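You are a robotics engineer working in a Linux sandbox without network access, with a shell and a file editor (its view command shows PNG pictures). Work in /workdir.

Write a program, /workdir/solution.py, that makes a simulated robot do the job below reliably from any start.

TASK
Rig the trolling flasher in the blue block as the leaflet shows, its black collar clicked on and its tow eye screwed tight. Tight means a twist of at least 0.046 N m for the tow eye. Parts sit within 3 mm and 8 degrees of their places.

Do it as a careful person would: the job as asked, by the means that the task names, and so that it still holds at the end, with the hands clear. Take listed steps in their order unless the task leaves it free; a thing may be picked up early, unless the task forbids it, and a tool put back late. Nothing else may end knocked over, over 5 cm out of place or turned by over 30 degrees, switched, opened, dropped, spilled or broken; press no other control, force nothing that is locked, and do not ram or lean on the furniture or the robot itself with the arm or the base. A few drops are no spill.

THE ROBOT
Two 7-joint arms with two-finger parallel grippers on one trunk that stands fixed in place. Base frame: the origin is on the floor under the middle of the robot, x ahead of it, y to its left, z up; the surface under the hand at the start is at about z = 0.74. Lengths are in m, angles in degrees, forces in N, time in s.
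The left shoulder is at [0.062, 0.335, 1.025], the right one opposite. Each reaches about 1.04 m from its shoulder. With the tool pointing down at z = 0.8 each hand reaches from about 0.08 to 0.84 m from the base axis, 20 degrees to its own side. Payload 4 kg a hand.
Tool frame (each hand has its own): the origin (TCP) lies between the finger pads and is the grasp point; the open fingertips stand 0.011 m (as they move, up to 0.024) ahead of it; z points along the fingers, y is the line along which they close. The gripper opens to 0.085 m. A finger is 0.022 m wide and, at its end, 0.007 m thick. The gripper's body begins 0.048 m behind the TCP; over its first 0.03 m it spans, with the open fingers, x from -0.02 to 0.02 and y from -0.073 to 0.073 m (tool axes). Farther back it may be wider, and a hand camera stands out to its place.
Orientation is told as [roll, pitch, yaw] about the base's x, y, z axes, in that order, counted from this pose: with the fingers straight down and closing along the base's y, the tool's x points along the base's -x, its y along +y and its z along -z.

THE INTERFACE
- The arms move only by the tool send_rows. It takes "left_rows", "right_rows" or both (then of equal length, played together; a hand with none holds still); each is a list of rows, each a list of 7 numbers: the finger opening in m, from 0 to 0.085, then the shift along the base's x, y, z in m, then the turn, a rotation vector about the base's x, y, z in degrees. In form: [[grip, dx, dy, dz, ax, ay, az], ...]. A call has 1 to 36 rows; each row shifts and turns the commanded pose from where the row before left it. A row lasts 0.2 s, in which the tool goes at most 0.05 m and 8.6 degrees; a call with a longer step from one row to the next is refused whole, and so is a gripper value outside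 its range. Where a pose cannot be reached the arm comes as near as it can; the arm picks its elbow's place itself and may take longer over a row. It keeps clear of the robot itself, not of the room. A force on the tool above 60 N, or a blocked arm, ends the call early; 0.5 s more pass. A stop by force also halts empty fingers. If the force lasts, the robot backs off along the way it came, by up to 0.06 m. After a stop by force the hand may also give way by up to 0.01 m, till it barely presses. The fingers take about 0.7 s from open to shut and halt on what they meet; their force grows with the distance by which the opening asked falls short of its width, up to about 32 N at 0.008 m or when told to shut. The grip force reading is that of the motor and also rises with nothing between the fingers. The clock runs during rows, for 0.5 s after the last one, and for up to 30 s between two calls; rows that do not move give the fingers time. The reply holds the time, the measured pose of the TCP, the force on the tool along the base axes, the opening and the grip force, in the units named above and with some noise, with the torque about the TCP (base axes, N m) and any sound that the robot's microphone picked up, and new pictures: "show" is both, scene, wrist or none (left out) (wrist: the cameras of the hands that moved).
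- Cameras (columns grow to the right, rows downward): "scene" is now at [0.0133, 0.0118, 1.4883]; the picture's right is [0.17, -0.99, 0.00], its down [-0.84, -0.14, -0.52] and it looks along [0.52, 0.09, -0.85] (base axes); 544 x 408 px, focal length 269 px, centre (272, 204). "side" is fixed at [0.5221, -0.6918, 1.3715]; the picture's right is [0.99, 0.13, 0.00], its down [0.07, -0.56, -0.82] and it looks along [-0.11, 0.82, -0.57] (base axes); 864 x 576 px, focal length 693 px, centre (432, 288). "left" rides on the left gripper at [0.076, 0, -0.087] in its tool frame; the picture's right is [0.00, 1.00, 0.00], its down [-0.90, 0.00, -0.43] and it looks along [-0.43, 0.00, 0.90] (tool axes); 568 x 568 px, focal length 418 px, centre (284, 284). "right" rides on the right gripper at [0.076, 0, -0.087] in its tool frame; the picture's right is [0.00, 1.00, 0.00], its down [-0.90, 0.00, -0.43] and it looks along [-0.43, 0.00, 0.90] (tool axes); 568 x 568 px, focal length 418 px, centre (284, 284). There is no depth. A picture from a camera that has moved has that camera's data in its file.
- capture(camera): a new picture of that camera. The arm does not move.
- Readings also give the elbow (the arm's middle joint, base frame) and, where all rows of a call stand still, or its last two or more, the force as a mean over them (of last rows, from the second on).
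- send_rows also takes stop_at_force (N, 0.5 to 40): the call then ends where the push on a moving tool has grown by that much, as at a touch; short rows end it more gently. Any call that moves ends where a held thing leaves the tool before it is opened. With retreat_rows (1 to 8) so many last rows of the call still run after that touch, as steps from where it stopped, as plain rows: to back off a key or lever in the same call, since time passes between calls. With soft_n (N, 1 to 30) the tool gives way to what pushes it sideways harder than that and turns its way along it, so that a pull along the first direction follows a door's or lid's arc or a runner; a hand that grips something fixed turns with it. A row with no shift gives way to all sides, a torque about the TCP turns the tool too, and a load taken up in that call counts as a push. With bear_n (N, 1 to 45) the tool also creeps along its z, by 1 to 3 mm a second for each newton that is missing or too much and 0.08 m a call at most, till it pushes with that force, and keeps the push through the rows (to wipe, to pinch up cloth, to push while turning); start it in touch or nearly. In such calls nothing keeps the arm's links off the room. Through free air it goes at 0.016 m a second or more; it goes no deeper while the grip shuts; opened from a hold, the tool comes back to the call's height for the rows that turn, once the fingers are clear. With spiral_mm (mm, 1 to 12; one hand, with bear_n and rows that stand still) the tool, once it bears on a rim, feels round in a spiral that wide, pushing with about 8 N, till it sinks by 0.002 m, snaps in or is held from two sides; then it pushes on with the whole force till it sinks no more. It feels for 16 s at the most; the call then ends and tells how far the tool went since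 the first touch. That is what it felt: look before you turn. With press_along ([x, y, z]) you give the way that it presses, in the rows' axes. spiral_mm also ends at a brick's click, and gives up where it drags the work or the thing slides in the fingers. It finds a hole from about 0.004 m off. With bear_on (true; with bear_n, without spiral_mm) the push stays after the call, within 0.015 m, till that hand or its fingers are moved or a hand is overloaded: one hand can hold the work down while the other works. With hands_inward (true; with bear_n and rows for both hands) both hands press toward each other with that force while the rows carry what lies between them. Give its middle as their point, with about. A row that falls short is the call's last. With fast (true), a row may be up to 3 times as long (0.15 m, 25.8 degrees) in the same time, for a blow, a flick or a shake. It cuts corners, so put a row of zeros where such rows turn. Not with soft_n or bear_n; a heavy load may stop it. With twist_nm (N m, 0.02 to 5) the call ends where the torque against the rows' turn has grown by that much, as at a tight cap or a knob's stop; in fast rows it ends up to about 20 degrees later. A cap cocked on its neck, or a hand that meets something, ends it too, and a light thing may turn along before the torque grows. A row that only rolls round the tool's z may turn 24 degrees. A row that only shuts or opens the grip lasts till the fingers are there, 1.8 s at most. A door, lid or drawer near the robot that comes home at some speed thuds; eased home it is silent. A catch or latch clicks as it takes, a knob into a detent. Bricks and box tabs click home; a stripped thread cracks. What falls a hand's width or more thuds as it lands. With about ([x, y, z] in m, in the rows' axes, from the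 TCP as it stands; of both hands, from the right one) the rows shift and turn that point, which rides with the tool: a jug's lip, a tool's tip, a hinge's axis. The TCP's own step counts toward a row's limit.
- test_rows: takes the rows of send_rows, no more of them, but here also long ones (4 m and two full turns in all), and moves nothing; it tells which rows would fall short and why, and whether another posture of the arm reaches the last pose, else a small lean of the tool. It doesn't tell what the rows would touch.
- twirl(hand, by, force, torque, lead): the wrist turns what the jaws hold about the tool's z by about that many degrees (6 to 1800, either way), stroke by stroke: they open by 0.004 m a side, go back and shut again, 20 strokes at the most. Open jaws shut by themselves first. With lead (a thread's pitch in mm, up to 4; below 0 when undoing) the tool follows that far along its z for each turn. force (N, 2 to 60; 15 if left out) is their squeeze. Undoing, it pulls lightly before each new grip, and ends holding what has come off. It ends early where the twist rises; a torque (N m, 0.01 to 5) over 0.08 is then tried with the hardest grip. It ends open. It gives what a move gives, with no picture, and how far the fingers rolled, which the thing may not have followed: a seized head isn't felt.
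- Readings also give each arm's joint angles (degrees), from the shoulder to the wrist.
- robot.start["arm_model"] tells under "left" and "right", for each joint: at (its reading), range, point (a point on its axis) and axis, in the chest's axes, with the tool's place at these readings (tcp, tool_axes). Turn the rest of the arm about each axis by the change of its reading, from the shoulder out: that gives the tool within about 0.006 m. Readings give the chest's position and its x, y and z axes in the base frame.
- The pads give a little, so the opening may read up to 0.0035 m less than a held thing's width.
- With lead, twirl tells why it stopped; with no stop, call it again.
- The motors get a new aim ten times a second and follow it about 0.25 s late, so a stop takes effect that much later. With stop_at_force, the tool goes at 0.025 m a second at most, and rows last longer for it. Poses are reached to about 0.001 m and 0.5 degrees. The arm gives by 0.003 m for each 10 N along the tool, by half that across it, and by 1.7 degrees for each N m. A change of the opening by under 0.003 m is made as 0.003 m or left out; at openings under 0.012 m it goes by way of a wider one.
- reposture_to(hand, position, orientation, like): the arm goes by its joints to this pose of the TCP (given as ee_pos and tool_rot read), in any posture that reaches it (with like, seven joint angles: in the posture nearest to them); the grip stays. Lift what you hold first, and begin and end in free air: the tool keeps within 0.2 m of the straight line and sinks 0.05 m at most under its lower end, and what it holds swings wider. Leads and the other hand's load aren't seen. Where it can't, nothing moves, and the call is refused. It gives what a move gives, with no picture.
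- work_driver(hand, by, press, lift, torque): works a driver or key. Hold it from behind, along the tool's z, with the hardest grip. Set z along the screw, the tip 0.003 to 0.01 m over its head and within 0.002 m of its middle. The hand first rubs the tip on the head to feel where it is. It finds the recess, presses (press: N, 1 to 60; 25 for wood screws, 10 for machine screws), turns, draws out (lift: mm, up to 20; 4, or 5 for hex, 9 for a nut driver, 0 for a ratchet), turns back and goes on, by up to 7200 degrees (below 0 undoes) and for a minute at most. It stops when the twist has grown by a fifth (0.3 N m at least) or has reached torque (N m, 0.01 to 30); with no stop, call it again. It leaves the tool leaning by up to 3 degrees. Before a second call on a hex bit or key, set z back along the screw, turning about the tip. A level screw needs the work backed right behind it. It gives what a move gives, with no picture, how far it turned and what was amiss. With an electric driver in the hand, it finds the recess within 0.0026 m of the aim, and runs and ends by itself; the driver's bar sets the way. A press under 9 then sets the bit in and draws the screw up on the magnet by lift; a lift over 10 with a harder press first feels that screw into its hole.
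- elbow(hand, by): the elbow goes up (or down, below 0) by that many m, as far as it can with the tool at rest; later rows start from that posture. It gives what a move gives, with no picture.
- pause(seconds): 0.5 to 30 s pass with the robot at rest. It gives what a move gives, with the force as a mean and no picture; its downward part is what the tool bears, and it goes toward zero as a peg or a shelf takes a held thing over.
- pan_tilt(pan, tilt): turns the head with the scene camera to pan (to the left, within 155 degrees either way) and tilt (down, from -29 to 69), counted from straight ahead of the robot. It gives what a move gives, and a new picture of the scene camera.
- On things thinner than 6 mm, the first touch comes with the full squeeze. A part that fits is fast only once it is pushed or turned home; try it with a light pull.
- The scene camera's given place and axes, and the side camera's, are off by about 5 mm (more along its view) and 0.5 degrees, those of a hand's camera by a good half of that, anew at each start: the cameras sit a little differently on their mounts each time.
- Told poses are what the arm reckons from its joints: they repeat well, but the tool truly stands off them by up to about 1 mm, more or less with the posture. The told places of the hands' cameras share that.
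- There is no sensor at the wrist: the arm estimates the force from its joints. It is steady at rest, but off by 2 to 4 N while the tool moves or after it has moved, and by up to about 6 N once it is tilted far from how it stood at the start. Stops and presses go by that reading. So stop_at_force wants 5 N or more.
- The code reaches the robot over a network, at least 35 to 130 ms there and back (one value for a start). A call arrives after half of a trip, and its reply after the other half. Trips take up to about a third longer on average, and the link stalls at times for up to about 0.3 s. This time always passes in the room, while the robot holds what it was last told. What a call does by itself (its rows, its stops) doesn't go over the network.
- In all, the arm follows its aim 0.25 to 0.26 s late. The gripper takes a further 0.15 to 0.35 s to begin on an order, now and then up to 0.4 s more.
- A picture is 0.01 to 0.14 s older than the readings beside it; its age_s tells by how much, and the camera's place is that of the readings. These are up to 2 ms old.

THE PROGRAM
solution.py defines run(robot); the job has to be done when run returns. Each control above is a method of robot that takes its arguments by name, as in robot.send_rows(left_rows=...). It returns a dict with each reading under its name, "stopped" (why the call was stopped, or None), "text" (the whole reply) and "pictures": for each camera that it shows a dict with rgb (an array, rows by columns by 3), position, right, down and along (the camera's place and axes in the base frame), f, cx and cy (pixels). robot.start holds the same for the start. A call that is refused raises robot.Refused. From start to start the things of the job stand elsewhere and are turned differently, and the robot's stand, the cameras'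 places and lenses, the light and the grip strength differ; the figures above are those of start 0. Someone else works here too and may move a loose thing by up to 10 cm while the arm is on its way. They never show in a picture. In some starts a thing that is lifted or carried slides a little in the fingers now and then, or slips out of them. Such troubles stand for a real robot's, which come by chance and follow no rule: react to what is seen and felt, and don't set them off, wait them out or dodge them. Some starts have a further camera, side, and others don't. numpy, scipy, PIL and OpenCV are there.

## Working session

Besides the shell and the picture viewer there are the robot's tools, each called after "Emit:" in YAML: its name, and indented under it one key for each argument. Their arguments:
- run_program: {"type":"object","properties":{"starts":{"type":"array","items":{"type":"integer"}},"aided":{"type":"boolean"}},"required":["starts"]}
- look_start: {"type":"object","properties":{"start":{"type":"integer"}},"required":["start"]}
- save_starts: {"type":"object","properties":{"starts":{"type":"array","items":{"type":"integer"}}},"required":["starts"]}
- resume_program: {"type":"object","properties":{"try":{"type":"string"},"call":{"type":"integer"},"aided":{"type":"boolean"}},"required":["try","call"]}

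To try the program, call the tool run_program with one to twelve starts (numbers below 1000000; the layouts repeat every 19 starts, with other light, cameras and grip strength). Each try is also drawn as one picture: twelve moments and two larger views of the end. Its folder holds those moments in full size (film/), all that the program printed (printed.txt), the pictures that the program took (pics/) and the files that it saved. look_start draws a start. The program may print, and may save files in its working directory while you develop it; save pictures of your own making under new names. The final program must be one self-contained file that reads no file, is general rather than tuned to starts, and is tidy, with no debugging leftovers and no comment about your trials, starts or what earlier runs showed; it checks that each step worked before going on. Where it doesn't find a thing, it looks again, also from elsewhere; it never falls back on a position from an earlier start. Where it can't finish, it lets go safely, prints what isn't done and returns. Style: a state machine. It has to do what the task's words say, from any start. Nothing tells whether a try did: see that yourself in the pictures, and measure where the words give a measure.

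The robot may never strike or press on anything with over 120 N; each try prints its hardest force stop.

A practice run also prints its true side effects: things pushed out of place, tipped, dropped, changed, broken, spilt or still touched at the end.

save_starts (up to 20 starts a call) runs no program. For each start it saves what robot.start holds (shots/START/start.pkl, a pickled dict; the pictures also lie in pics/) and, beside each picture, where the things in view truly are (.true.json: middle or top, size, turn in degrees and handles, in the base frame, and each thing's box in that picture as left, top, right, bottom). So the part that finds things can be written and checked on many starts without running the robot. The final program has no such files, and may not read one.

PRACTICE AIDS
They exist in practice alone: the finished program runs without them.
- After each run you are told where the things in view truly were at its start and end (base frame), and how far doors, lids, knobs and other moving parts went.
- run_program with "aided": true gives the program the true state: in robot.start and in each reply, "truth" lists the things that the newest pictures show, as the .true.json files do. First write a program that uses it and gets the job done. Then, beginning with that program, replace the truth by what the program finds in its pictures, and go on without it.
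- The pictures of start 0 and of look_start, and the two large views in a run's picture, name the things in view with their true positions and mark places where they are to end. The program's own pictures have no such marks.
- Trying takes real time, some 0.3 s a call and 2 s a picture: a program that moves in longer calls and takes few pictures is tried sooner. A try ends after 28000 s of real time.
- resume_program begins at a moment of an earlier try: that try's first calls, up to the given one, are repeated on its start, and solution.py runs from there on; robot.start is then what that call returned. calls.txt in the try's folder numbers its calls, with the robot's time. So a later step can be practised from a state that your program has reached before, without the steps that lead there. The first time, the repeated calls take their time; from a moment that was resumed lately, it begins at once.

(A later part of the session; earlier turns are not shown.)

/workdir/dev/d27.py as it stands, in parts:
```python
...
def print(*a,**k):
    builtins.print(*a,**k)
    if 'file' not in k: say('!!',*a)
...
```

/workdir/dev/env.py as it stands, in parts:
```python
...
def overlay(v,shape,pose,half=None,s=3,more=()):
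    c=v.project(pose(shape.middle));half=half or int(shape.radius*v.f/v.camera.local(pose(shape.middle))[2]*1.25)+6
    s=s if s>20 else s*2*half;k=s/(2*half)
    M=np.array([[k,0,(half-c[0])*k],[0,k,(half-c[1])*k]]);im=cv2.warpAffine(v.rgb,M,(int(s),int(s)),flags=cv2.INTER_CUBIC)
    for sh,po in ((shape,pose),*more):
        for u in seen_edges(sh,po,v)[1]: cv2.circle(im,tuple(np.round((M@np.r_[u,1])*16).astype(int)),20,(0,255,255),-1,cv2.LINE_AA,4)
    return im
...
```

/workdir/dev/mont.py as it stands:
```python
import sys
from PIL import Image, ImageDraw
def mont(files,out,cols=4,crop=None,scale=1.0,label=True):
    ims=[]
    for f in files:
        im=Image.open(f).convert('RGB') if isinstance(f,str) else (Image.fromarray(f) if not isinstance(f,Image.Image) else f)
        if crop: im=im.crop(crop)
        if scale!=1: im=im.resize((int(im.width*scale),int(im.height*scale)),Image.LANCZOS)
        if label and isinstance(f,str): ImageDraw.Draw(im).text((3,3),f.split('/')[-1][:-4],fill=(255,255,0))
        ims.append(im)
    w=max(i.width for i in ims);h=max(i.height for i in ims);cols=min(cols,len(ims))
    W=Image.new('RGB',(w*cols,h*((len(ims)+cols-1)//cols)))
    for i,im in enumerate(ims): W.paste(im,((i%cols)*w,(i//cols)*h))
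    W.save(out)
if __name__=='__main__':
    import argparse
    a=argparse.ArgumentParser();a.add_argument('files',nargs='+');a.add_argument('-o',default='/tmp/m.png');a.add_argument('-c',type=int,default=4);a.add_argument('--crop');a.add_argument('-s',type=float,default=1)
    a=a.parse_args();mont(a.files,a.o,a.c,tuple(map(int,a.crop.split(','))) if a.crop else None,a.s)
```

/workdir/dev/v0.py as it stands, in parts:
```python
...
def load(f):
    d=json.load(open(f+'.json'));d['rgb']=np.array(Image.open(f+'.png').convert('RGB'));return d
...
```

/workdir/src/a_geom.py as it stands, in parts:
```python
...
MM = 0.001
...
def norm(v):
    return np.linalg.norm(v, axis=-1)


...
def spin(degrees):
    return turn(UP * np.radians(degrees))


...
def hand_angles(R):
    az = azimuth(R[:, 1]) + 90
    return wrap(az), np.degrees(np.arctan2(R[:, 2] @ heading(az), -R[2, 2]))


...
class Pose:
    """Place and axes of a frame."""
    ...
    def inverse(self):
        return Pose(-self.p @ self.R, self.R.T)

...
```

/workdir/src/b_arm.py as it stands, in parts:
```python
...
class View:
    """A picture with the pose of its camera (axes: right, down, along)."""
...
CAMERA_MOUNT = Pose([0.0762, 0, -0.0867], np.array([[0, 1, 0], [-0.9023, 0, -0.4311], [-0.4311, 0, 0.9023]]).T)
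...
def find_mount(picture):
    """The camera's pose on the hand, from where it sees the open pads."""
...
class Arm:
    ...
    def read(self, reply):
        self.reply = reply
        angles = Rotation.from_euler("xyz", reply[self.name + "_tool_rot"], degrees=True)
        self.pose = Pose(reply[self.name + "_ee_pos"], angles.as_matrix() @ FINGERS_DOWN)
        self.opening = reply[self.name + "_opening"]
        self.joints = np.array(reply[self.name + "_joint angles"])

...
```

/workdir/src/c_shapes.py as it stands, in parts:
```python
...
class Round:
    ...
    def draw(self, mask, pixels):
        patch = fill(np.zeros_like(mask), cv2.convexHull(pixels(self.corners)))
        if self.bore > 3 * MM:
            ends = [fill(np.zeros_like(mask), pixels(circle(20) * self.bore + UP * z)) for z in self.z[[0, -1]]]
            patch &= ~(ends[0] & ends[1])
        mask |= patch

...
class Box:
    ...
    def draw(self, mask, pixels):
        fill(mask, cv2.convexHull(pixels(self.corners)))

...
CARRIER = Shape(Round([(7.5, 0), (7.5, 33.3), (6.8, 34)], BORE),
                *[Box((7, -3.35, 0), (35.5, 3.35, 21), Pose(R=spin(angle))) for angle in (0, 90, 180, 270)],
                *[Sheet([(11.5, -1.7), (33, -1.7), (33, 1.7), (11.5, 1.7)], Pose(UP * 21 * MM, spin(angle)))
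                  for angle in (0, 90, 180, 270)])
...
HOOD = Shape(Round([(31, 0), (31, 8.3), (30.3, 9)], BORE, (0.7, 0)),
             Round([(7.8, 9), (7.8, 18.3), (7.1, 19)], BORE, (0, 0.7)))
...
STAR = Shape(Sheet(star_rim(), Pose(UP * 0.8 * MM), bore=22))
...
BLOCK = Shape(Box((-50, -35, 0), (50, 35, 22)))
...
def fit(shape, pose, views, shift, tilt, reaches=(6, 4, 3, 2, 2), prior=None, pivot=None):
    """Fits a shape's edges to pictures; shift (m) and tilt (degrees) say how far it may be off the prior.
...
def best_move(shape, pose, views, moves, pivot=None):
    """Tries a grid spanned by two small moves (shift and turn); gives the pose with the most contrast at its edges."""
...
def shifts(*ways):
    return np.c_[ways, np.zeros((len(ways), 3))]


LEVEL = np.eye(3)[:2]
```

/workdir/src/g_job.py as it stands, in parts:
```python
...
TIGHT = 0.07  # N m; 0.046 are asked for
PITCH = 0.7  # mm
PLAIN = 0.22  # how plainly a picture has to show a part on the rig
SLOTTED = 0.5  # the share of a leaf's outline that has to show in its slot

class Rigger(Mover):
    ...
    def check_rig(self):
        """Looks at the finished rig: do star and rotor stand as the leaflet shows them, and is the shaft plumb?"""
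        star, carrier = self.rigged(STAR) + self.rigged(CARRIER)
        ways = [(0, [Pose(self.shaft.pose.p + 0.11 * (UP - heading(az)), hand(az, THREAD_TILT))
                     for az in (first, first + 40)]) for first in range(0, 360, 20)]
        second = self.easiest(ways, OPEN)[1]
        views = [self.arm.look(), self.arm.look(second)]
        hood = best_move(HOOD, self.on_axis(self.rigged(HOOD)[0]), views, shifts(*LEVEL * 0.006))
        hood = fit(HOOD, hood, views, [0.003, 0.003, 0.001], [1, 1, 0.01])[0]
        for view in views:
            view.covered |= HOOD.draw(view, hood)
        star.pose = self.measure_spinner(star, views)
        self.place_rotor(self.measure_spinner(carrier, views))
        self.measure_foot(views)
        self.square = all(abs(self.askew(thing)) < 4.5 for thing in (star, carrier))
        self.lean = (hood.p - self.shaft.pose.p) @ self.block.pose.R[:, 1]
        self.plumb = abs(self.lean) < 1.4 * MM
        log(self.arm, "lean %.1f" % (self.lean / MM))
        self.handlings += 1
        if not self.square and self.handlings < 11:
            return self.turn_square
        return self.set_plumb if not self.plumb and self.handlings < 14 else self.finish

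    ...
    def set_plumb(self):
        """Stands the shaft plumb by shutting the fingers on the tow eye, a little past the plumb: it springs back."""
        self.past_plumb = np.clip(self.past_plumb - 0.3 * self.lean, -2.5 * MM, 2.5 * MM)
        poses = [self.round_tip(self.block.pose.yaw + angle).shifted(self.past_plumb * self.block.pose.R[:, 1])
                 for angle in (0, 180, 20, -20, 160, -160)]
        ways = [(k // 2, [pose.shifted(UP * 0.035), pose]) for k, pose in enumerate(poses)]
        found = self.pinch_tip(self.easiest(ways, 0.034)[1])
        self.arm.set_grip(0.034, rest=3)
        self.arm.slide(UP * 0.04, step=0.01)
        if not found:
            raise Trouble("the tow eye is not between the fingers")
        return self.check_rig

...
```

```bash
cd /workdir && cat dev/tlean.py; cat dev/tplumb.py; cat runs/029_start120/pics/797_right.json; ls runs/029_start120/pics | head; ls runs/029_start120 runs/029_start120/film; grep -n "def look" -A14 src/b_arm.py; grep -n "def settle" -A22 src/b_arm.py
```

```text
import sys,pickle,glob,re,numpy as np
for s in sys.argv[2:]:
    d='/workdir/runs/%s_start%s'%(sys.argv[1],s);T=[]
    with open(d+'/truth.log','rb') as f:
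        while True:
            try:T.append(pickle.load(f))
            except EOFError:break
    cks=[(int(m[1]),m[2],int(m[3])) for m in re.finditer(r'== ck (\d+) (\w+) (\d+)',open(d+'/log.txt').read())]
    x0=None;out=[];last=None
    for n,t,tr in T:
        sh=[a for a in tr if a['name']=='flasher shaft']
        if not sh: continue
        c=np.array(sh[0]['centre'])
        if x0 is None: x0=c.copy()
        if abs(c[2]-.873)<.002:
            st=[k for k in cks if k[0]<n][-1]
            v=(round((c[0]-x0[0]-.0755)*1000,1),round((c[1]-x0[1]+.0141)*1000,1))
            if last is None or abs(v[0]-last[0])>.25 or abs(v[1]-last[1])>.25: out.append('%d%s:%.1f,%.1f'%(st[2],st[1][:4],*v));last=v
    print(s,x0,' '.join(out),'END',v,sh[0].get('tilt') if sh else '')
print(T[-1][2][:2])
exec(open('/workdir/dev/env.py').read())
import re
ims=[]
for s in sys.argv[2:]:
    d='/workdir/runs/%s_start%s'%(sys.argv[1],s);txt=open(d+'/log.txt').read()
    cks=[(m.start(),int(m[1])) for m in re.finditer(r'== ck (\d+) check_rig 18',txt)]
    T=[]
    with open(d+'/truth.log','rb') as f:
        while True:
            try:T.append(pickle.load(f))
            except EOFError:break
    x0=[a for t in T for a in t[2] if a['name']=='flasher shaft'][0]['centre'][0]
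    for pos,n in cks[:4]:
        job,_=load_state(d+'/ck_%04d.st'%n,None)
        m=re.search(r'#(\d+) rotor disc star',txt[pos:])
        if not m: continue
        views=[loadv(f) for f in sorted(glob.glob(d+'/v%s?_rotor_discstar.png'%m[1]))]
        tr=[t for t in T if t[0]>n][1][2];hood=[a for a in tr if a['name']=='leaf hood']
        prior=job.on_axis(job.rigged(HOOD)[0]);prior=Pose(prior.p,job.block.pose.R)
        rough=best_move(HOOD,prior,views,shifts(*LEVEL*.006))
        p,share=fit(HOOD,rough,views,[.003,.003,.001],[1,1,.01])
        for v in views: v.covered|=HOOD.draw(v,p)|STAR.draw(v,job.rigged(STAR)[0].pose)|CARRIER.draw(v,job.rigged(CARRIER)[0].pose)
        b,bs=fit(BLOCK,job.block.pose,views,[.002,.002,.001],[.01,.01,1])
        print(s,n,'true %.1f'%((hood[0]['centre'][0]-x0-.075)*1000) if hood else None,'hood',np.round((p.p-prior.p)/MM,1),'%.2f'%share,'block',np.round((b.p-job.block.pose.p)/MM,1),'%.2f'%bs,'foot %.1f'%((job.shaft.pose.p[0]-x0-.075)*1000))
        if len(ims)<4: ims+=[overlay(v,HOOD,p,half=284,s=500,more=[(BLOCK,b)]) for v in views]
{"position": [0.5391, -0.1554, 0.9854], "right": [0.8669, 0.4986, -0.0009], "down": [0.4462, -0.7767, -0.4448], "along": [-0.2225, 0.3851, -0.8957], "f": 417.7, "cx": 284.0, "cy": 284.0, "age_s": 0.039}000_left.json
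000_left.png
000_right.json
000_right.png
000_scene.json
000_scene.png
000_side.json
000_side.png
005_left.json
005_left.png
runs/029_start120:
calls.txt
film
film.png
pics
printed.txt
solution.py

runs/029_start120/film:
00_0s.png
01_46s.png
02_128s.png
03_194s.png
04_329s.png
05_461s.png
06_711s.png
07_1019s.png
08_1255s.png
09_1478s.png
10_1840s.png
11_2059s.png
327:    def look(self, *poses, **options):
328-        """A picture of the hand's camera, taken at rest after the given move."""
329-        self.move(*poses, rest=2, show="wrist", **options)
330-        pictures = self.reply["pictures"]
331-        picture = pictures.get(self.name) or self.robot.capture(camera=self.name)["pictures"][self.name]
332-        return View(picture, self.pose @ self.mount, self.pose, self.opening)
297:    def settle(self, pose, point=(0, 0, 0), rise=9 * MM):
298-        """Comes down to a pose again and again, aiming off till a point of the tool stands where it should."""
299-        offset = np.zeros(3)
300-        for _ in range(4):
301-            aim = pose.shifted(offset)
302-            self.move(aim.shifted([2 * MM, 2 * MM, rise]),
303-                      *[aim.shifted(UP * rise * k / 6) for k in (3, 2, 1, 0)], rest=1)
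304-            miss = pose(point) - self.pose(point)
305-            if norm(miss[:2]) < 0.35 * MM:
306-                break
307-            offset += 0.8 * np.clip(miss, -2 * MM, 2 * MM)
308-
309-    def slide(self, by, step=0.045, **options):
310-        return self.move(self.aim.shifted(by), step=step, **options)
311-
312-    def set_grip(self, opening, rest=2):
313-        self.grip = float(np.clip(opening, 0, OPEN))
314-        self.move(rest=rest)
315-
316-    def reposture(self, pose, joints):
317-        angles = Rotation.from_matrix(pose.R @ FINGERS_DOWN).as_euler("xyz", degrees=True)
318-        try:
319-            self.read(self.robot.reposture_to(hand=self.name, position=pose.p.tolist(), orientation=angles.tolist(),
```

```bash
cd /workdir && grep -n "def find_mount" -B3 -A28 src/b_arm.py; grep -n "class View" -A28 src/*.py | head -50; cat dev/env.py | head -30; grep -n "^BLOCK\|^HOOD" -A3 src/c_shapes.py; grep -n "def on_axis" -A6 src/g_job.py; grep -n "def stand_shaft" -A48 src/g_job.py
```

```text
124-    return stack(pieces)
125-
126-
127:def find_mount(picture):
128-    """The camera's pose on the hand, from where it sees the open pads."""
129-    points, tangents, bright = pad_edges()
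130-    sigma = np.repeat([2.5 * MM, 0.004], 3)
131-    view = View(picture, CAMERA_MOUNT)
132-
133-    def pixels(x):
134-        view.camera = CAMERA_MOUNT.nudged(x)
135-        return view.project(points)
136-
137-    target, normals = view.outline(points, tangents)
138-    sign = np.sign(np.round(((view.project(points + 1e-4 * bright) - target) * normals).sum(1), 6))
139-    gray = cv2.GaussianBlur(view.img.mean(2), (0, 0), 1.5)
140-    slope = np.dstack([cv2.Sobel(gray, -1, 1, 0), cv2.Sobel(gray, -1, 0, 1)]) / 8
141-    shifts = np.mgrid[-42:43:1.5, -42:43:1.5].reshape(2, -1).T
142-    for side in np.split(np.arange(len(points)), 2):
143-        g = (sample(slope, target[side, None] + shifts) * normals[side, None]).sum(2) * sign[side, None]
144-        target[side] += shifts[np.clip(g, -0.02, 0.02).mean(0).argmax()]
145-    x = refine(lambda x: (pixels(x) - target).ravel() / 10, np.zeros(6), sigma)
146-    for reach in (6, 4, 3, 2, 2):
147-        uv = pixels(x)
148-        offset, strength = view.nearest_edges(uv, normals, reach, sign)
149-        target = uv + normals * offset[:, None]
150-        for _ in range(3):
151-            miss = ((pixels(x) - target) * normals).sum(1)
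152-            weight = np.clip(strength / 0.02, 0, 1) / np.sqrt(1 + (4 * miss / reach) ** 2) / 0.4
153-            x = refine(lambda x: ((pixels(x) - target) * normals).sum(1) * weight, x, sigma, 1)
154-    return CAMERA_MOUNT.nudged(x)
155-
src/b_arm.py:33:class View:
src/b_arm.py-34-    """A picture with the pose of its camera (axes: right, down, along)."""
src/b_arm.py-35-
src/b_arm.py-36-    def __init__(self, picture, camera, tool=None, opening=0.085):
src/b_arm.py-37-        self.rgb = np.asarray(picture["rgb"])[..., :3]
src/b_arm.py-38-        self.camera, self.tool, self.opening, self.bench = camera, tool, opening, None
src/b_arm.py-39-        self.f = picture["f"]
src/b_arm.py-40-        self.centre = np.array([picture["cx"], picture["cy"]]) - 0.5
src/b_arm.py-41-        self.size = np.array(self.rgb.shape[1::-1])
src/b_arm.py-42-        self.img = cv2.GaussianBlur((self.rgb.astype(np.float32) / 255) ** 0.6, (0, 0), 0.7)
src/b_arm.py-43-        self.covered = finger_mask(self) if tool else np.zeros(self.rgb.shape[:2], np.uint8)
src/b_arm.py-44-
src/b_arm.py-45-    def in_hand(self, held=Pose()):
src/b_arm.py-46-        """The same picture, with its camera given in the frame of the tool or of what it holds."""
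src/b_arm.py-47-        view = copy.copy(self)
src/b_arm.py-48-        view.camera, view.tool = (self.tool @ held).inverse() @ self.camera, held.inverse()
src/b_arm.py-49-        return view
src/b_arm.py-50-
src/b_arm.py-51-    def project(self, points):
src/b_arm.py-52-        q = self.camera.local(points)
src/b_arm.py-53-        return q[..., :2] / np.maximum(q[..., 2:], 1e-3) * self.f + self.centre
src/b_arm.py-54-
src/b_arm.py-55-    def pixels(self):
src/b_arm.py-56-        return np.dstack(np.meshgrid(*map(np.arange, self.size)))
src/b_arm.py-57-
src/b_arm.py-58-    def contains(self, uv, margin=3):
src/b_arm.py-59-        return np.all((uv >= margin) & (uv < self.size - margin), axis=-1)
src/b_arm.py-60-
src/b_arm.py-61-    def rays(self, uv):
import sys,glob
sys.path.insert(0,'/workdir/dev')
for _f in sorted(glob.glob('/workdir/src/*.py')): exec(compile(open(_f).read(),_f,'exec'))
exec(open('/workdir/dev/dbg.py').read())
from mont import mont
def section(v,c,half=22,z0=-3,z1=25,s=14,normal=None):
    """picture on the upright plane through c that faces the camera; c=(x,y,zbase)"""
    c=np.array(c,float);d=unit((c-v.camera.p)*[1,1,0]) if normal is None else normal;e=np.cross(d,UP)
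    X,Z=np.meshgrid(np.arange(-half*s,half*s+1)/s,np.arange(z1*s,z0*s-1,-1)/s)
    im=cv2.remap(v.rgb,*v.project(c+X[...,None]*MM*e+Z[...,None]*MM*UP).astype(np.float32).transpose(2,0,1),cv2.INTER_CUBIC)
    im=(255*(im/255.)**0.75).astype(np.uint8).copy()
    for x in range(-half//5*5+5,half+1,5):
        for z in range(0,z1+1,5): cv2.circle(im,(int((x+half)*s),int((z1-z)*s)),1,(0,255,255) if x and z else (255,0,255),-1)
    return im
def plan_view(v,c,half=22,s=10):
    c=np.array(c,float);X,Y=np.meshgrid(np.arange(-half*s,half*s+1)/s,np.arange(half*s,-half*s-1,-1)/s)
    im=cv2.remap(v.rgb,*v.project(c+np.dstack([X,Y,0*X])*MM).astype(np.float32).transpose(2,0,1),cv2.INTER_CUBIC)
    im=(255*(im/255.)**0.75).astype(np.uint8).copy()
    for x in range(-half//5*5+5,half+1,5):
        for z in range(-half//5*5+5,half+1,5): cv2.circle(im,(int((x+half)*s),int((half-z)*s)),1,(0,255,255) if x and z else (255,0,255),-1)
    return im
def overlay(v,shape,pose,half=None,s=3,more=()):
    c=v.project(pose(shape.middle));half=half or int(shape.radius*v.f/v.camera.local(pose(shape.middle))[2]*1.25)+6
    s=s if s>20 else s*2*half;k=s/(2*half)
    M=np.array([[k,0,(half-c[0])*k],[0,k,(half-c[1])*k]]);im=cv2.warpAffine(v.rgb,M,(int(s),int(s)),flags=cv2.INTER_CUBIC)
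    for sh,po in ((shape,pose),*more):
        for u in seen_edges(sh,po,v)[1]: cv2.circle(im,tuple(np.round((M@np.r_[u,1])*16).astype(int)),20,(0,255,255),-1,cv2.LINE_AA,4)
    return im
def survey_data(N):
    d=glob.glob('/workdir/runs/01[78]_start%d'%N)[0];p,R,T,names=pickle.load(open(d+'/survey.pkl','rb'))
229:HOOD = Shape(Round([(31, 0), (31, 8.3), (30.3, 9)], BORE, (0.7, 0)),
230-             Round([(7.8, 9), (7.8, 18.3), (7.1, 19)], BORE, (0, 0.7)))
231-CONE = Shape(Round([(9.5, 0), (10, 0.5), (10, 7.5), (5.5, 15)], BORE), face=Shape(Round([(5.5, 13), (5.5, 15)], BORE)))
232-EYE = Shape(Round([(6, 0), (6.4, 2.5), (6.4, 9.5), (3.5, 11.8)]),
--
239:BLOCK = Shape(Box((-50, -35, 0), (50, 35, 22)))
240-EASEL = Pose(R=pitch(-68))
241-LEAFLET = Shape(Sheet([(0, -210), (60, -210), (60, 210), (0, 210)], EASEL))
242-BOARD = Shape(Box((-150, -380, -18), (150, 380, 0)))
648:    def on_axis(self, thing):
649-        """Where a rigged thing sits if the shaft stands plumb."""
650-        height = self.stack_height(self.rig.index(thing)) - thing.kind.sink
651-        return Pose(self.shaft.pose.p + UP * height, spin(thing.pose.yaw))
652-
653-    def on_shaft(self, height, az):
654-        """The tool pose that has the held part's foot at a height on the shaft, with the camera side toward az."""
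587:    def stand_shaft(self):
588-        """Puts the shaft's tab into the block's slot."""
589-        arm, block = self.arm, self.block
590-        for first, second, goal, *rest in self.ways_to_block(arm, arm.held):
591-            if self.go(arm, first, [second, goal, *rest]):
592-                break
593-        else:
594-            return self.lay_aside()
595-        views, prior = [arm.look(), arm.look(second)], block.pose
596-        rough = best_move(BLOCK, prior, views, shifts(*LEVEL * 0.005))
597-        block.pose = fit(BLOCK, rough, views, [0.003, 0.003, 0.0002], [0.01, 0.01, 2])[0]
598-        note("block", block, prior, 0, views)
599-        goal, mouth = block.pose @ prior.inverse() @ goal, block.pose.p[2] + BLOCK.height
600-        arm.move(goal.shifted(UP * 0.015), step=0.02)
601-        for along, across in ((0, 0), (1.5, 0), (-1.5, 0), (0, 1.2), (0, -1.2), (3, 0), (-3, 0), (0, 2.4), (0, -2.4)):
602-            arm.settle(goal.shifted(block.pose.R @ [along * MM, across * MM, 0.004]), arm.held.p)
603-            depth = self.work_tab_in(mouth)
604-            if depth > TAB_DEPTH - 0.003:
605-                self.let_go(Pose(block.pose(UP * (BLOCK.height - TAB_DEPTH)), block.pose.R))
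606-                self.shaft, self.felt = self.part, True
607-                return self.draw_back
608-            arm.slide(UP * (depth + 0.006), step=0.005)
609-        raise Trouble("the shaft does not go into the block")
610-
611-    def work_tab_in(self, mouth):
612-        """Lowers the tab; where it sticks in the slot, twists it to and fro under a push. Tells how deep it has got."""
613-        arm = self.arm
614-        depth, twist = mouth - self.lower(TAB_DEPTH + 0.008, force=8)[2], 0
615-        log(arm, "in %.1f" % (depth / MM))
616-        for angle in (0, 2, -2, 4, -4, 7, -7, 0):
617-            if not -1 * MM < depth < TAB_DEPTH - 0.003:
618-                break
619-            foot = arm.pose(arm.held.p)
620-            arm.press(12 if depth < 0.005 else 20, -UP, swung(arm.aim, foot, angle - twist))
621-            depth, twist = mouth - arm.pose(arm.held.p)[2], angle
622-            log(arm, "twisted %d: %.1f" % (angle, depth / MM))
623-        if depth > TAB_DEPTH - 0.003:
624-            arm.press(15, -UP)
625-            log(arm, "home %.1f" % ((mouth - arm.pose(arm.held.p)[2]) / MM))
626-        return depth
627-
628-    def measure_shaft(self, views):
629-        """Measures the shaft's lean from the sides of its bare upper stretch."""
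630-        height, last = self.stack_height(), self.rig[-1]
631-        pieces = [Rod(max(height / MM + 1, 150), SHAFT.height / MM - 0.5)]
632-        if SHAFT.height - height < 0.04:
633-            pieces += last.shape.raised(height - last.shape.height)
634-        bare = Shape(*pieces)
635-        upright = Pose(self.shaft.pose.p, self.block.pose.R)
```

```bash
cd /workdir && cat > dev/tplumb2.py <<'E'
"""Lean measurements of check_rig, redone from a final run's own pictures. usage: RUN start x0 y0"""
exec(open('/workdir/dev/env.py').read())
import json
def pic(f):
    j=json.load(open(f[:-4]+'.json'));j['rgb']=cv2.imread(f)[...,::-1].copy();return j
ims=[]
run=sys.argv[1]
for a in sys.argv[2:]:
    s,x0,y0=a.split(',');x0,y0=float(x0),float(y0)
    d='/workdir/runs/%s_start%s'%(run,s)
    mounts={n:find_mount(pic(d+'/pics/000_%s.png'%n)) for n in('left','right')}
    fs=sorted(glob.glob(d+'/pics/*_[lr]*.png'));pairs=[]
    def view(f):
        j=pic(f);cam=Pose(np.array(j['position']),Rotation.from_matrix(np.array([j['right'],j['down'],j['along']]).T).as_matrix())
        tool=cam@CAMERA_MOUNT.inverse();return View(j,tool@mounts[f.split('_')[-1][:-4]],tool,.085)
    foot=np.array([x0+.075,y0-.014,.7615]);R=spin(90)
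    while True:
        vs=[view(f) for f in fs[-2:]]
        if not all(abs(v.tool.p[2]-.8715)<.004 and abs(norm(v.tool.p[:2]-foot[:2])-.11)<.006 for v in vs): break
        pairs.insert(0,(fs[-1][-13:-4],vs));fs=fs[:-2]
    for name,views in pairs:
        prior=Pose(np.r_[foot[:2],.9195],R)
        rough=best_move(HOOD,prior,views,shifts(*LEVEL*.006))
        p,share=fit(HOOD,rough,views,[.003,.003,.001],[1,1,.01])
        for v in views: v.covered|=HOOD.draw(v,p)|STAR.draw(v,Pose(np.r_[foot[:2],.8205],R))|CARRIER.draw(v,Pose(np.r_[foot[:2],.84],R))
        blk=Pose(np.r_[foot[:2],.758],R)
        b,bs=fit(BLOCK,blk,views,[.002,.002,.001],[.01,.01,1])
        print(s,name,[int(hand_angles(v.tool.R)[0]) for v in views],'hood',np.round((p.p-prior.p)/MM,1),'%.2f'%share,'block',np.round((b.p-blk.p)/MM,1),'%.2f'%bs,'lean %.1f'%((p.p[0]-b.p[0])/MM),flush=True)
    if pairs: ims+=[overlay(v,HOOD,p,half=284,s=500,more=[(BLOCK,b)]) for v in views]
mont(ims,'/tmp/m.png',4)
E
timeout 570 python3 dev/tplumb2.py 029 120,0.4,-0.026 113,0.4,0.074 118,0.35,-0.076 119,0.4,0.074 123,0.5,-0.026 112,.4,.024 114,.45,.074 115,.45,.024 116,.45,-.026 117,.45,-.076 121,.35,.024 122,.35,-.076
```

```text
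120 613_right [80, 119] hood [-0.6 -0.9 -0.3] 0.69 block [-1.1 -0.2 -1.8] 0.59 lean 0.5
120 625_right [80, 119] hood [-1.9  0.1 -0.4] 0.80 block [-1.1 -0.1 -1.5] 0.59 lean -0.7
120 637_right [79, 119] hood [ 1.8  0.1 -0.5] 0.82 block [-1.1 -0.2 -1.4] 0.60 lean 2.9
120 649_right [80, 119] hood [ 2.3  0.  -0.3] 0.84 block [-1.3 -0.1 -0.9] 0.61 lean 3.6
120 664_right [80, 119] hood [-2.8  0.1 -0.7] 0.79 block [-1.2 -0.2 -1.7] 0.60 lean -1.7
120 678_right [80, 119] hood [-2.8 -0.3 -0.3] 0.85 block [-1.1 -0.5 -1.3] 0.59 lean -1.7
120 692_right [80, 120] hood [-2.8 -0.2 -0.1] 0.92 block [-1.1 -0.2 -0.9] 0.61 lean -1.6
120 707_right [79, 120] hood [-2.9 -0.  -0.4] 0.91 block [-1.2 -0.1 -1.2] 0.60 lean -1.7
120 721_right [80, 119] hood [-2.9 -0.2 -0.5] 0.67 block [-1.2 -0.2 -1.6] 0.59 lean -1.7
120 735_right [80, 120] hood [-2.8  0.  -0.5] 0.90 block [-1.  -0.  -1.3] 0.60 lean -1.7
120 750_right [80, 120] hood [-2.9 -0.1 -0.5] 0.75 block [-1.1 -0.1 -1.5] 0.58 lean -1.8
120 764_right [80, 119] hood [ 0.9 -0.  -0.2] 0.73 block [-1.2 -0.1 -1.2] 0.62 lean 2.1
120 781_right [80, 120] hood [-2.9 -0.  -0.4] 0.76 block [-1.1 -0.2 -1.4] 0.60 lean -1.9
120 797_right [80, 119] hood [ 0.8 -0.1 -0.5] 0.88 block [-1.1 -0.2 -1.3] 0.62 lean 1.9
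113 /694_left [-119, -80] hood [ 1.  -0.4  0.8] 0.89 block [ 0.3 -2.   0.4] 0.65 lean 0.7
113 /708_left [-119, -80] hood [ 0.8 -1.4  0.3] 0.86 block [ 0.1 -2.2 -0.3] 0.68 lean 0.6
113 /727_left [-119, -80] hood [-3.1 -0.5  0.5] 0.86 block [ 0.1 -1.9  0.1] 0.67 lean -3.2
113 /744_left [-119, -79] hood [-2.9 -0.6  0.6] 0.85 block [ 0.2 -2.1 -0. ] 0.68 lean -3.1
113 /759_left [-120, -79] hood [ 1.6 -0.6  0.5] 0.90 block [ 0.3 -2.  -0. ] 0.66 lean 1.3
113 /776_left [-119, -80] hood [ 1.7 -0.4  0.4] 0.91 block [ 0.3 -2.1 -0.2] 0.64 lean 1.4
113 /794_left [-119, -79] hood [-2.5 -0.5  0.6] 0.87 block [ 0.4 -2.  -0. ] 0.66 lean -2.8
113 /810_left [-120, -79] hood [ 1.5 -0.1  0.8] 0.87 block [ 0.3 -1.9  0.1] 0.66 lean 1.2
118 582_right [79, 119] hood [-0.6  0.6  0.5] 0.75 block [-0.2  1.9 -0.6] 0.77 lean -0.4
118 594_right [80, 119] hood [-1.9  1.1  0.2] 0.94 block [-0.4  1.8 -1. ] 0.74 lean -1.5
118 608_right [79, 120] hood [ 1.4  1.4 -0.2] 0.84 block [-0.2  1.9 -1.1] 0.74 lean 1.7
118 623_right [79, 120] hood [-1.7  0.7  0.4] 0.89 block [-0.3  1.8 -0.8] 0.75 lean -1.3
118 639_right [79, 119] hood [1.3 0.9 0.5] 0.80 block [-0.3  1.8 -0.1] 0.75 lean 1.6
118 655_right [79, 119] hood [-1.6  0.3  0.6] 0.74 block [-0.2  1.9 -0.7] 0.77 lean -1.4
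118 670_right [79, 119] hood [1.1 0.4 0.6] 0.91 block [-0.3  1.2 -0.5] 0.71 lean 1.4
118 684_right [79, 119] hood [-1.7  1.3  0.3] 0.63 block [-0.3  2.2 -0.5] 0.79 lean -1.4
119 /628_left [-120, -79] hood [-2.2 -0.6  0.9] 0.89 block [-0.4 -1.6  0.4] 0.64 lean -1.8
119 /640_left [-120, -80] hood [-4.5 -1.1  0.6] 0.94 block [-0.5 -1.7  0.2] 0.64 lean -4.0
119 /652_left [-119, -79] hood [-4.5 -1.3  0.6] 0.92 block [-0.5 -1.7  0.3] 0.67 lean -4.0
119 /665_left [-120, -79] hood [-4.5 -1.3  0.4] 0.87 block [-0.6 -1.8 -0.2] 0.66 lean -3.9
119 /683_left [-120, -80] hood [-4.6 -0.4  0.8] 0.92 block [-0.5 -1.5  0.4] 0.69 lean -4.0
119 /698_left [-120, -80] hood [ 0.5 -0.9  0.5] 0.89 block [-0.3 -1.6 -0.1] 0.67 lean 0.8
123 660_right [60, 99] hood [0.2 1.1 0.6] 0.92 block [ 0.7  2.4 -0.3] 0.66 lean -0.5
123 /677_left [-100, -59] hood [-0.5 -0.2  1.1] 0.80 block [ 0.1 -1.8  0.8] 0.72 lean -0.6
123 /691_left [-99, -59] hood [ 4.2 -0.6  0.7] 0.79 block [ 0.4 -1.9  0.6] 0.68 lean 3.8
123 /707_left [-100, -59] hood [4.  0.9 1.4] 0.79 block [ 0.3 -2.   0.8] 0.69 lean 3.7
123 /721_left [-99, -60] hood [ 4.2 -0.4  1.1] 0.85 block [ 0.4 -1.9  0.5] 0.69 lean 3.8
123 /734_left [-100, -59] hood [-1.2  0.   1.2] 0.81 block [ 0.3 -1.9  0.8] 0.70 lean -1.5
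112 563_right [80, 120] hood [1.7 1.1 0.5] 0.88 block [ 0.4  2.  -0.1] 0.69 lean 1.3
112 577_right [80, 119] hood [1.7 1.5 0.6] 0.88 block [0.4 2.1 0.1] 0.69 lean 1.3
112 592_right [80, 120] hood [-1.1  1.   0.6] 0.78 block [0.2 1.8 0.2] 0.67 lean -1.2
114 586_right [60, 99] hood [-3.9  0.3  0.5] 0.92 block [-0.2  1.2 -0.5] 0.71 lean -3.7
114 597_right [60, 99] hood [-4.2  0.2  0.2] 0.74 block [-0.   1.3 -0.6] 0.68 lean -4.2
114 609_right [79, 119] hood [-3.4  0.4  0.6] 0.83 block [-0.4  1.4 -0.5] 0.75 lean -2.9
114 /623_left [-120, -80] hood [ 1.4 -0.3  0.9] 0.85 block [ 0.3 -1.5  0.4] 0.67 lean 1.0
115 /637_left [-99, -60] hood [ 0.3 -0.   0.3] 0.78 block [-0.4 -1.7 -0.2] 0.65 lean 0.7
115 /655_left [-99, -59] hood [ 1.1 -1.2 -0.2] 0.73 block [-0.4 -1.8 -0.4] 0.66 lean 1.5
116 562_right [80, 120] hood [-2.3 -0.1  0.5] 0.89 block [-0.2  1.1 -0.4] 0.75 lean -2.0
116 579_right [79, 120] hood [ 0.7 -0.   0.4] 0.95 block [-0.4  1.  -0.5] 0.74 lean 1.0
117 624_right [80, 119] hood [-1.5  0.2  0.2] 0.93 block [-0.9  1.2 -0.8] 0.72 lean -0.6
121 /593_left [-119, -79] hood [-0.5  0.   0.7] 0.82 block [-0.7 -1.3  0.4] 0.68 lean 0.2
121 /612_left [-119, -79] hood [-0.5  0.1  0.4] 0.87 block [-0.8 -1.5 -0.2] 0.69 lean 0.3
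122 575_right [80, 120] hood [1.9 0.3 0. ] 0.82 block [-0.   1.3 -0.9] 0.78 lean 1.9
122 591_right [80, 120] hood [1.9 0.1 0.3] 0.94 block [ 0.1  1.1 -0.8] 0.76 lean 1.8
122 606_right [79, 119] hood [-0.1  0.2  0.6] 0.91 block [ 0.1  1.3 -0.4] 0.79 lean -0.2
```

```bash
cd /workdir && python3 - <<'E'
import sys; sys.path.insert(0,'/workdir/dev'); from sub import sub
sub('g_job.py','''        self.plumb = abs(self.lean) < 1.4 * MM
''','''        self.plumb = abs(self.lean) < PLUMB
''')
sub('g_job.py','''        self.past_plumb = np.clip(self.past_plumb - 0.3 * self.lean, -2.5 * MM, 2.5 * MM)
''','''        toward = -np.sign(self.lean)
        self.past_plumb = toward * np.clip(toward * self.past_plumb + 0.6 * MM, 1.4 * MM, 3 * MM)
''')
sub('g_job.py','''PITCH = 0.7  # mm
''','''PITCH = 0.7  # mm
PLUMB = 1.9 * MM  # the lean at the hood that leaves the tow eye within 3 mm of its place
''')
E
sed -n 60,296p src/g_job.py
```

```text
            arm.mount = find_mount(pictures[arm.name])
        return self.place_board(pictures["scene"])

    def look_for_board(self):
        """Looks for the board once more, with the arms out of the way and the head turned elsewhere."""
        for arm in self.arms:
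            self.park(arm)
        return self.place_board(self.robot.pan_tilt(pan=8 * (-1) ** self.troubles, tilt=56)["pictures"]["scene"])

    def place_board(self, picture):
        """Till the board is surveyed, all that is low over it counts as taken."""
        self.bench = Bench(find_board(fixed_view(picture)))
        self.bench.fixtures = [Body(BOARD, self.bench.board.shifted(UP * 0.18))]
        return self.survey

    def survey(self):
        """Finds all the parts that are not yet on the rig; if one is missing, with a second set of pictures."""
        if self.arm and self.arm.load:
            return self.place()
        views = []
        for _ in range(2):
            views += self.sweep(self.sweeps)
            self.sweeps += 1
            if views and self.find_things(views):
                break
        return self.next_part

    def find_things(self, views):
        """Puts what the pictures show on the bench, and tells whether that is all and beyond doubt."""
        first, bench = self.block is None, self.bench
        if first:
            board = best_move(BOARD, bench.board, views, shifts(*LEVEL * 0.03))
            bench = Bench(fit(BOARD, board, views, [0.01, 0.01, 0.0001], [0.01, 0.01, 2])[0])
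        search = Search(bench, views, bench.board([0.06, 0, 0]), np.array([0.3, 0.56]), 2 * MM, self.misleading)
        search.explain(*bench.rig, *[Body(STAR_ROUND, star.pose) for star in self.rigged(STAR)])
        search.explain(*[body for body in bench.fixtures if body.shape in (LEAFLET, STANDS[LEAFLET])])
        bench.loose = [thing for thing in bench.loose if self.still_there(search, thing)]
        search.explain(*bench.loose)
        needed, complete = ORDER[len(bench.rig):] + ["leaflet", "block"] * first, True
        for kind in KINDS.values():
            for _ in range(needed.count(kind.name) - sum(thing.kind is kind for thing in bench.loose)):
                thing, quality = search.find_anywhere(kind) if first else self.find_lost(search, kind)
                note("survey", thing, None, quality, views if kind.shape is EYE or not first else [])
                complete &= quality > kind.sure
                if quality > (1 if first else 0.6) * kind.sure:
                    (bench.loose if kind.name in ORDER else bench.fixtures).append(thing)
                    search.explain(thing)
                    if first and kind.shape in STANDS and thing.stands:
                        bench.fixtures.append(Body(STANDS[kind.shape], thing.pose))
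                        search.explain(bench.fixtures[-1])
            if kind.shape is LEAFLET:
                search.explain_room()
        blocks = [body for body in bench.fixtures if body.shape is BLOCK]
        if blocks and (complete or self.sweeps > 1):
            self.bench, self.block = bench, blocks[0]
        return complete

    @staticmethod
    def still_there(search, thing):
        quality, pose = search.rate(thing.kind, thing.pose)
        note("kept", thing, None, quality, [])
        thing.measured = False
        return quality > thing.kind.sure and norm(pose(thing.shape.middle) - thing.middle) < 0.006

    def stands(self, shape):
        return [body for body in self.bench.fixtures if body.shape is STANDS[shape]]

    def free_stands(self, shape):
        loads = [arm.load for arm in self.arms]
        taken = [thing.pose.p for thing in self.bench.loose if thing.perched and thing not in loads]
        return [stand for stand in self.stands(shape) if all(norm(place - stand.pose.p) > 0.015 for place in taken)]

    def miss(self, thing, last):
        """Takes a thing off the bench. Unless it rolls, it will be near the way from there to where it was missed."""
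        self.bench.forget(thing)
        trail = np.linspace(thing.middle, last(thing.shape.middle), 6)
        self.trails[thing.kind] = np.r_[trail, self.trails.get(thing.kind, trail[:0])]

    def find_lost(self, search, kind):
        """A part that is not where it was, and how well it fits the pictures. A leaf may be back in the rack."""
        search.trail = self.trails.get(kind) if kind.perch else None
        options = [search.find_anywhere(kind, fallen=True)]
        for stand in self.free_stands(LEAF) if kind.shape is LEAF else ():
            quality, pose = search.rate(kind, stand.pose)
            options.append((Thing(kind, pose), quality))
        return max(options, key=lambda option: option[1])

    def find_again(self, thing, views):
        """A closer measure of a thing that should be in these pictures; None if it is not."""
        kind, prior = thing.kind, thing.pose
        if thing.perched:
            axes = prior.R if kind.shape is SHAFT else swing(prior.axis, UP) @ prior.R
            on_stand = kind.shape.resting(axes, thing.middle, BOARD_Z + kind.perch)
            rough = best_move(kind.shape, on_stand, views, shifts(*LEVEL * 0.006))
            pose, quality = fit(kind.shape, rough, views, [0.003, 0.003, 0.0002], [1, 1, 4], pivot=UP * kind.hold)
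        elif kind.shape is SHAFT:
            pose, quality = fit_fallen_shaft(prior, views)
        else:
            search = Search(self.bench, views, thing.middle, kind.shape.radius + 0.02, MM)
            search.explain(*[body for body in self.bench.bodies(thing)
                             if body.cloud[:, 2].max() > thing.middle[2] + 0.015 or not kind.perch])
            found, quality = search.find(kind, thing.fallen, [prior])
            pose = found.pose
            if kind.shape is LEAF:
                pose = read_leaf(pose, views)
        note("located", Thing(kind, pose), prior, quality, views)
        return pose if quality > 0.47 else None

    # ------------------------------------------------------------ choosing and taking

    def next_part(self):
        """Picks the part that is due. Before the star makes the rig wide, what lies close round it is cleared away."""
        if len(self.rig) == len(ORDER):
            return self.check_rig
        loose = sorted(self.bench.loose, key=lambda thing: self.from_block(thing.middle) * (-1 if thing.perched else 1))
        due = [thing for thing in loose if self.is_due(thing)]
        if not due:
            raise Trouble("the %s is not to be seen" % ORDER[len(self.rig)])
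        if due[0].shape is STAR and self.troubles < 3:
            due = [thing for thing in loose if self.from_block(thing.middle) < CRAMPED and not thing.kind.perch] or due
        self.part = due[self.troubles // 3 % len(due)]
        return self.approach

    def is_due(self, thing):
        return thing.kind.name == ORDER[len(self.rig)]

    def from_block(self, point):
        return norm((point - self.block.pose.p)[:2])

    def strain(self, arm, pose):
        """How awkward a pose is for an arm."""
        wrist = arm.chain.wrist(pose)
        az, tilt = hand_angles(pose.R)
        askew = abs(wrap(az - azimuth(wrist)))
        straight = max(0, 30 - askew) / 10 * (tilt > 40)
        crossed = max(0, -(wrist + arm.chain.shoulder)[1] * np.sign(arm.chain.shoulder[1]) - 0.03) / 0.05
        return (max(0, askew - 70) / (20 if tilt > 25 else 50) + straight + crossed + max(0, norm(wrist) - 0.63) / 0.02
                + max(0, 0.36 - norm(wrist)) / 0.02 + max(0, 0.2 - (wrist + arm.chain.shoulder)[0]) / 0.03)

    def effort(self, arm, pose):
        """The strain of a pose, and the bother of turning the hand to it or of changing hands."""
        return self.strain(arm, pose) + (angle_between(pose.R, arm.aim.R) / 90 if arm is self.arm else 3)

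    def grasps(self, part):
        """The arms and grasps that can take a part, the best first; once it is measured, rather those at hand.

        A fallen leaf that cannot be brought to the rack may still be taken, to be laid down elsewhere.
        """
        bench = self.bench
        cloud, options = np.concatenate([bench.cloud(self.part), bench.rim_near(part)]), []
        for grasp in grasps_of(part, bench.floor(part.middle)):
            pose = grasp.pose @ grasp.tool
            if bench.headroom(pose, hand_boxes(grasp.opening)) < (0.8 if part.flat else -0.5) * MM:
                continue
            for grasp.opening, bother in ((grasp.opening, 0), (grasp.width + 0.006, 12)):
                boxes = hand_boxes(grasp.opening)
                gap = min(bench.room(pose.shifted(grasp.way_off * z), boxes, cloud)
                          for z in (0, 0.012, 0.025, 0.045, 0.07))
                if gap > 1.0 * MM:
                    cost = grasp.cost + bother + max(0, 0.012 - gap) / 0.002 + max(0, 0.004 - gap) / 0.0005
                    options += [(cost + self.effort(arm, pose) - 3 * self.at_hand(arm, pose), arm, grasp)
                                for arm in self.arms]
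                    break
        spare = []
        for _, arm, grasp in sorted(options, key=lambda option: option[0]):
            pose = grasp.pose @ grasp.tool
            if self.leads_on(arm, grasp):
                if self.reaches(arm, pose.shifted(grasp.way_off * 0.08), pose):
                    yield arm, grasp
            elif part.flat:
                spare.append((arm, grasp, pose))
        yield from ((arm, grasp) for arm, grasp, pose in spare
                    if self.reaches(arm, pose.shifted(grasp.way_off * 0.08), pose))

    def at_hand(self, arm, pose):
        return self.part.measured and arm is self.arm and angle_between(pose.R, arm.aim.R) < 20

    def leads_on(self, arm, grasp):
        """Whether the arm can go on with a grasp: to a stand, to the block, or to the shaft from straight above."""
        if not grasp.final:
            return not self.part.flat or any(self.ways_back(arm, grasp.tool.inverse(), grasp.width))
        if self.part.shape is SHAFT:
            return any(self.reaches(arm, *poses) for poses in self.ways_to_block(arm, grasp.tool.inverse()))
        if self.part.shape not in (EYE, LEAF):
            return True
        return norm(arm.chain.wrist(Pose(self.shaft.pose(UP * (SHAFT.height + 0.04)), hand(0, 0)))) < 0.715

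    def approach(self):
        """Goes over the part and measures it closely; if that calls for another grasp, goes there anew."""
        part = self.part
        self.handlings += 1
        if self.handlings % 20 == 0:
            raise Trouble("the %s does not come to lie as it should" % part.kind.name)
        for arm, grasp in itertools.islice(self.grasps(part), 20):
            if self.at_hand(arm, grasp.pose @ grasp.tool):
                self.grasp = grasp
                return self.take
            if self.inspect(arm, grasp.pose @ grasp.tool, grasp.pose(grasp.spot)):
                return self.approach
        for aside in (0, 0.045, 0.08) * (not part.measured):
            spot = part.middle + UP * 0.015 + aside * heading(azimuth(part.middle - self.block.pose.p))
            views = [(arm, Pose(spot, hand(az, tilt)))
                     for arm in self.arms for az in range(-180, 180, 30) for tilt in (10, 40)]
            for arm, pose in sorted(views, key=lambda view: self.effort(*view) + lean(-view[1].axis) / 20):
                if self.inspect(arm, pose, part.middle):
                    return self.approach
        if part.measured and not part.perched and self.bench.inset(part.middle) > -0.02 * part.flat:
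            return self.slide_part
        raise Trouble("there is no way to take the %s" % part.kind.name)

    def looks_over(self, pose, lowest):
        """Openings, each with two poses over the hand's pose, in which it is clear and its camera sees the part."""
        cloud, narrow = self.bench.cloud(), min(OPEN, 2 * self.part.shape.radius + 0.02)
        pairs = ((OPEN, 0.028, -0.02), (narrow, 0.04, 0), (narrow, -0.04, 0), (narrow, 0, 0))
        for rise, (opening, first, second) in itertools.product(lowest + np.arange(0, 0.1, 0.02), pairs):
            looks = [pose.shifted(UP * (rise + z) + side * pose.R[:, 1]) for z, side in ((0.03, first), (0.01, second))]
            path, boxes = spread([*looks, pose.shifted(UP * (rise + 0.01))]), hand_boxes(opening)
            if all(self.bench.room(each, boxes, cloud) > 0.005 for each in path):
                yield opening, looks

    def inspect(self, arm, pose, spot):
        """Measures the part from two places over a pose of the hand, and tells whether the arm got there."""
        part = self.part
        lowest = max(0.02, part.cloud[:, 2].max() - spot[2] + 0.012)
        for arm.grip, looks in itertools.islice(self.looks_over(pose, lowest), 3):
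            if self.reaches(arm, *looks, pose):
                if arm.grip < arm.opening - 0.005:
                    arm.move(rest=3)
                if self.go(arm, looks[0], [looks[1], pose]):
                    break
        else:
            return False
        self.arm = arm
        pose = self.find_again(part, [arm.look(), arm.look(looks[1])])
        if not pose:
            self.miss(part, part.pose)
            self.misleading.append(part.middle)
```

```bash
cd /workdir && python3 dev/strip.py && cp solution.py dev/bak/final_030.py && mkdir -p dev/bak/src_030 && cp src/*.py dev/bak/src_030/ && diff dev/bak/final_029.py solution.py
```

```text
unused in edges 563 {'eye'}
unused in edges 585 {'eye'}
undefined set()
2759 lines; 0 over 120; 33 dropped
1671a1672
> PLUMB = 1.9 * MM  # the lean at the hood that leaves the tow eye within 3 mm of its place
2639c2640
<         self.plumb = abs(self.lean) < 1.4 * MM
---
>         self.plumb = abs(self.lean) < PLUMB
2655c2656,2657
<         self.past_plumb = np.clip(self.past_plumb - 0.3 * self.lean, -2.5 * MM, 2.5 * MM)
---
>         toward = -np.sign(self.lean)
>         self.past_plumb = toward * np.clip(toward * self.past_plumb + 0.6 * MM, 1.4 * MM, 3 * MM)
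```

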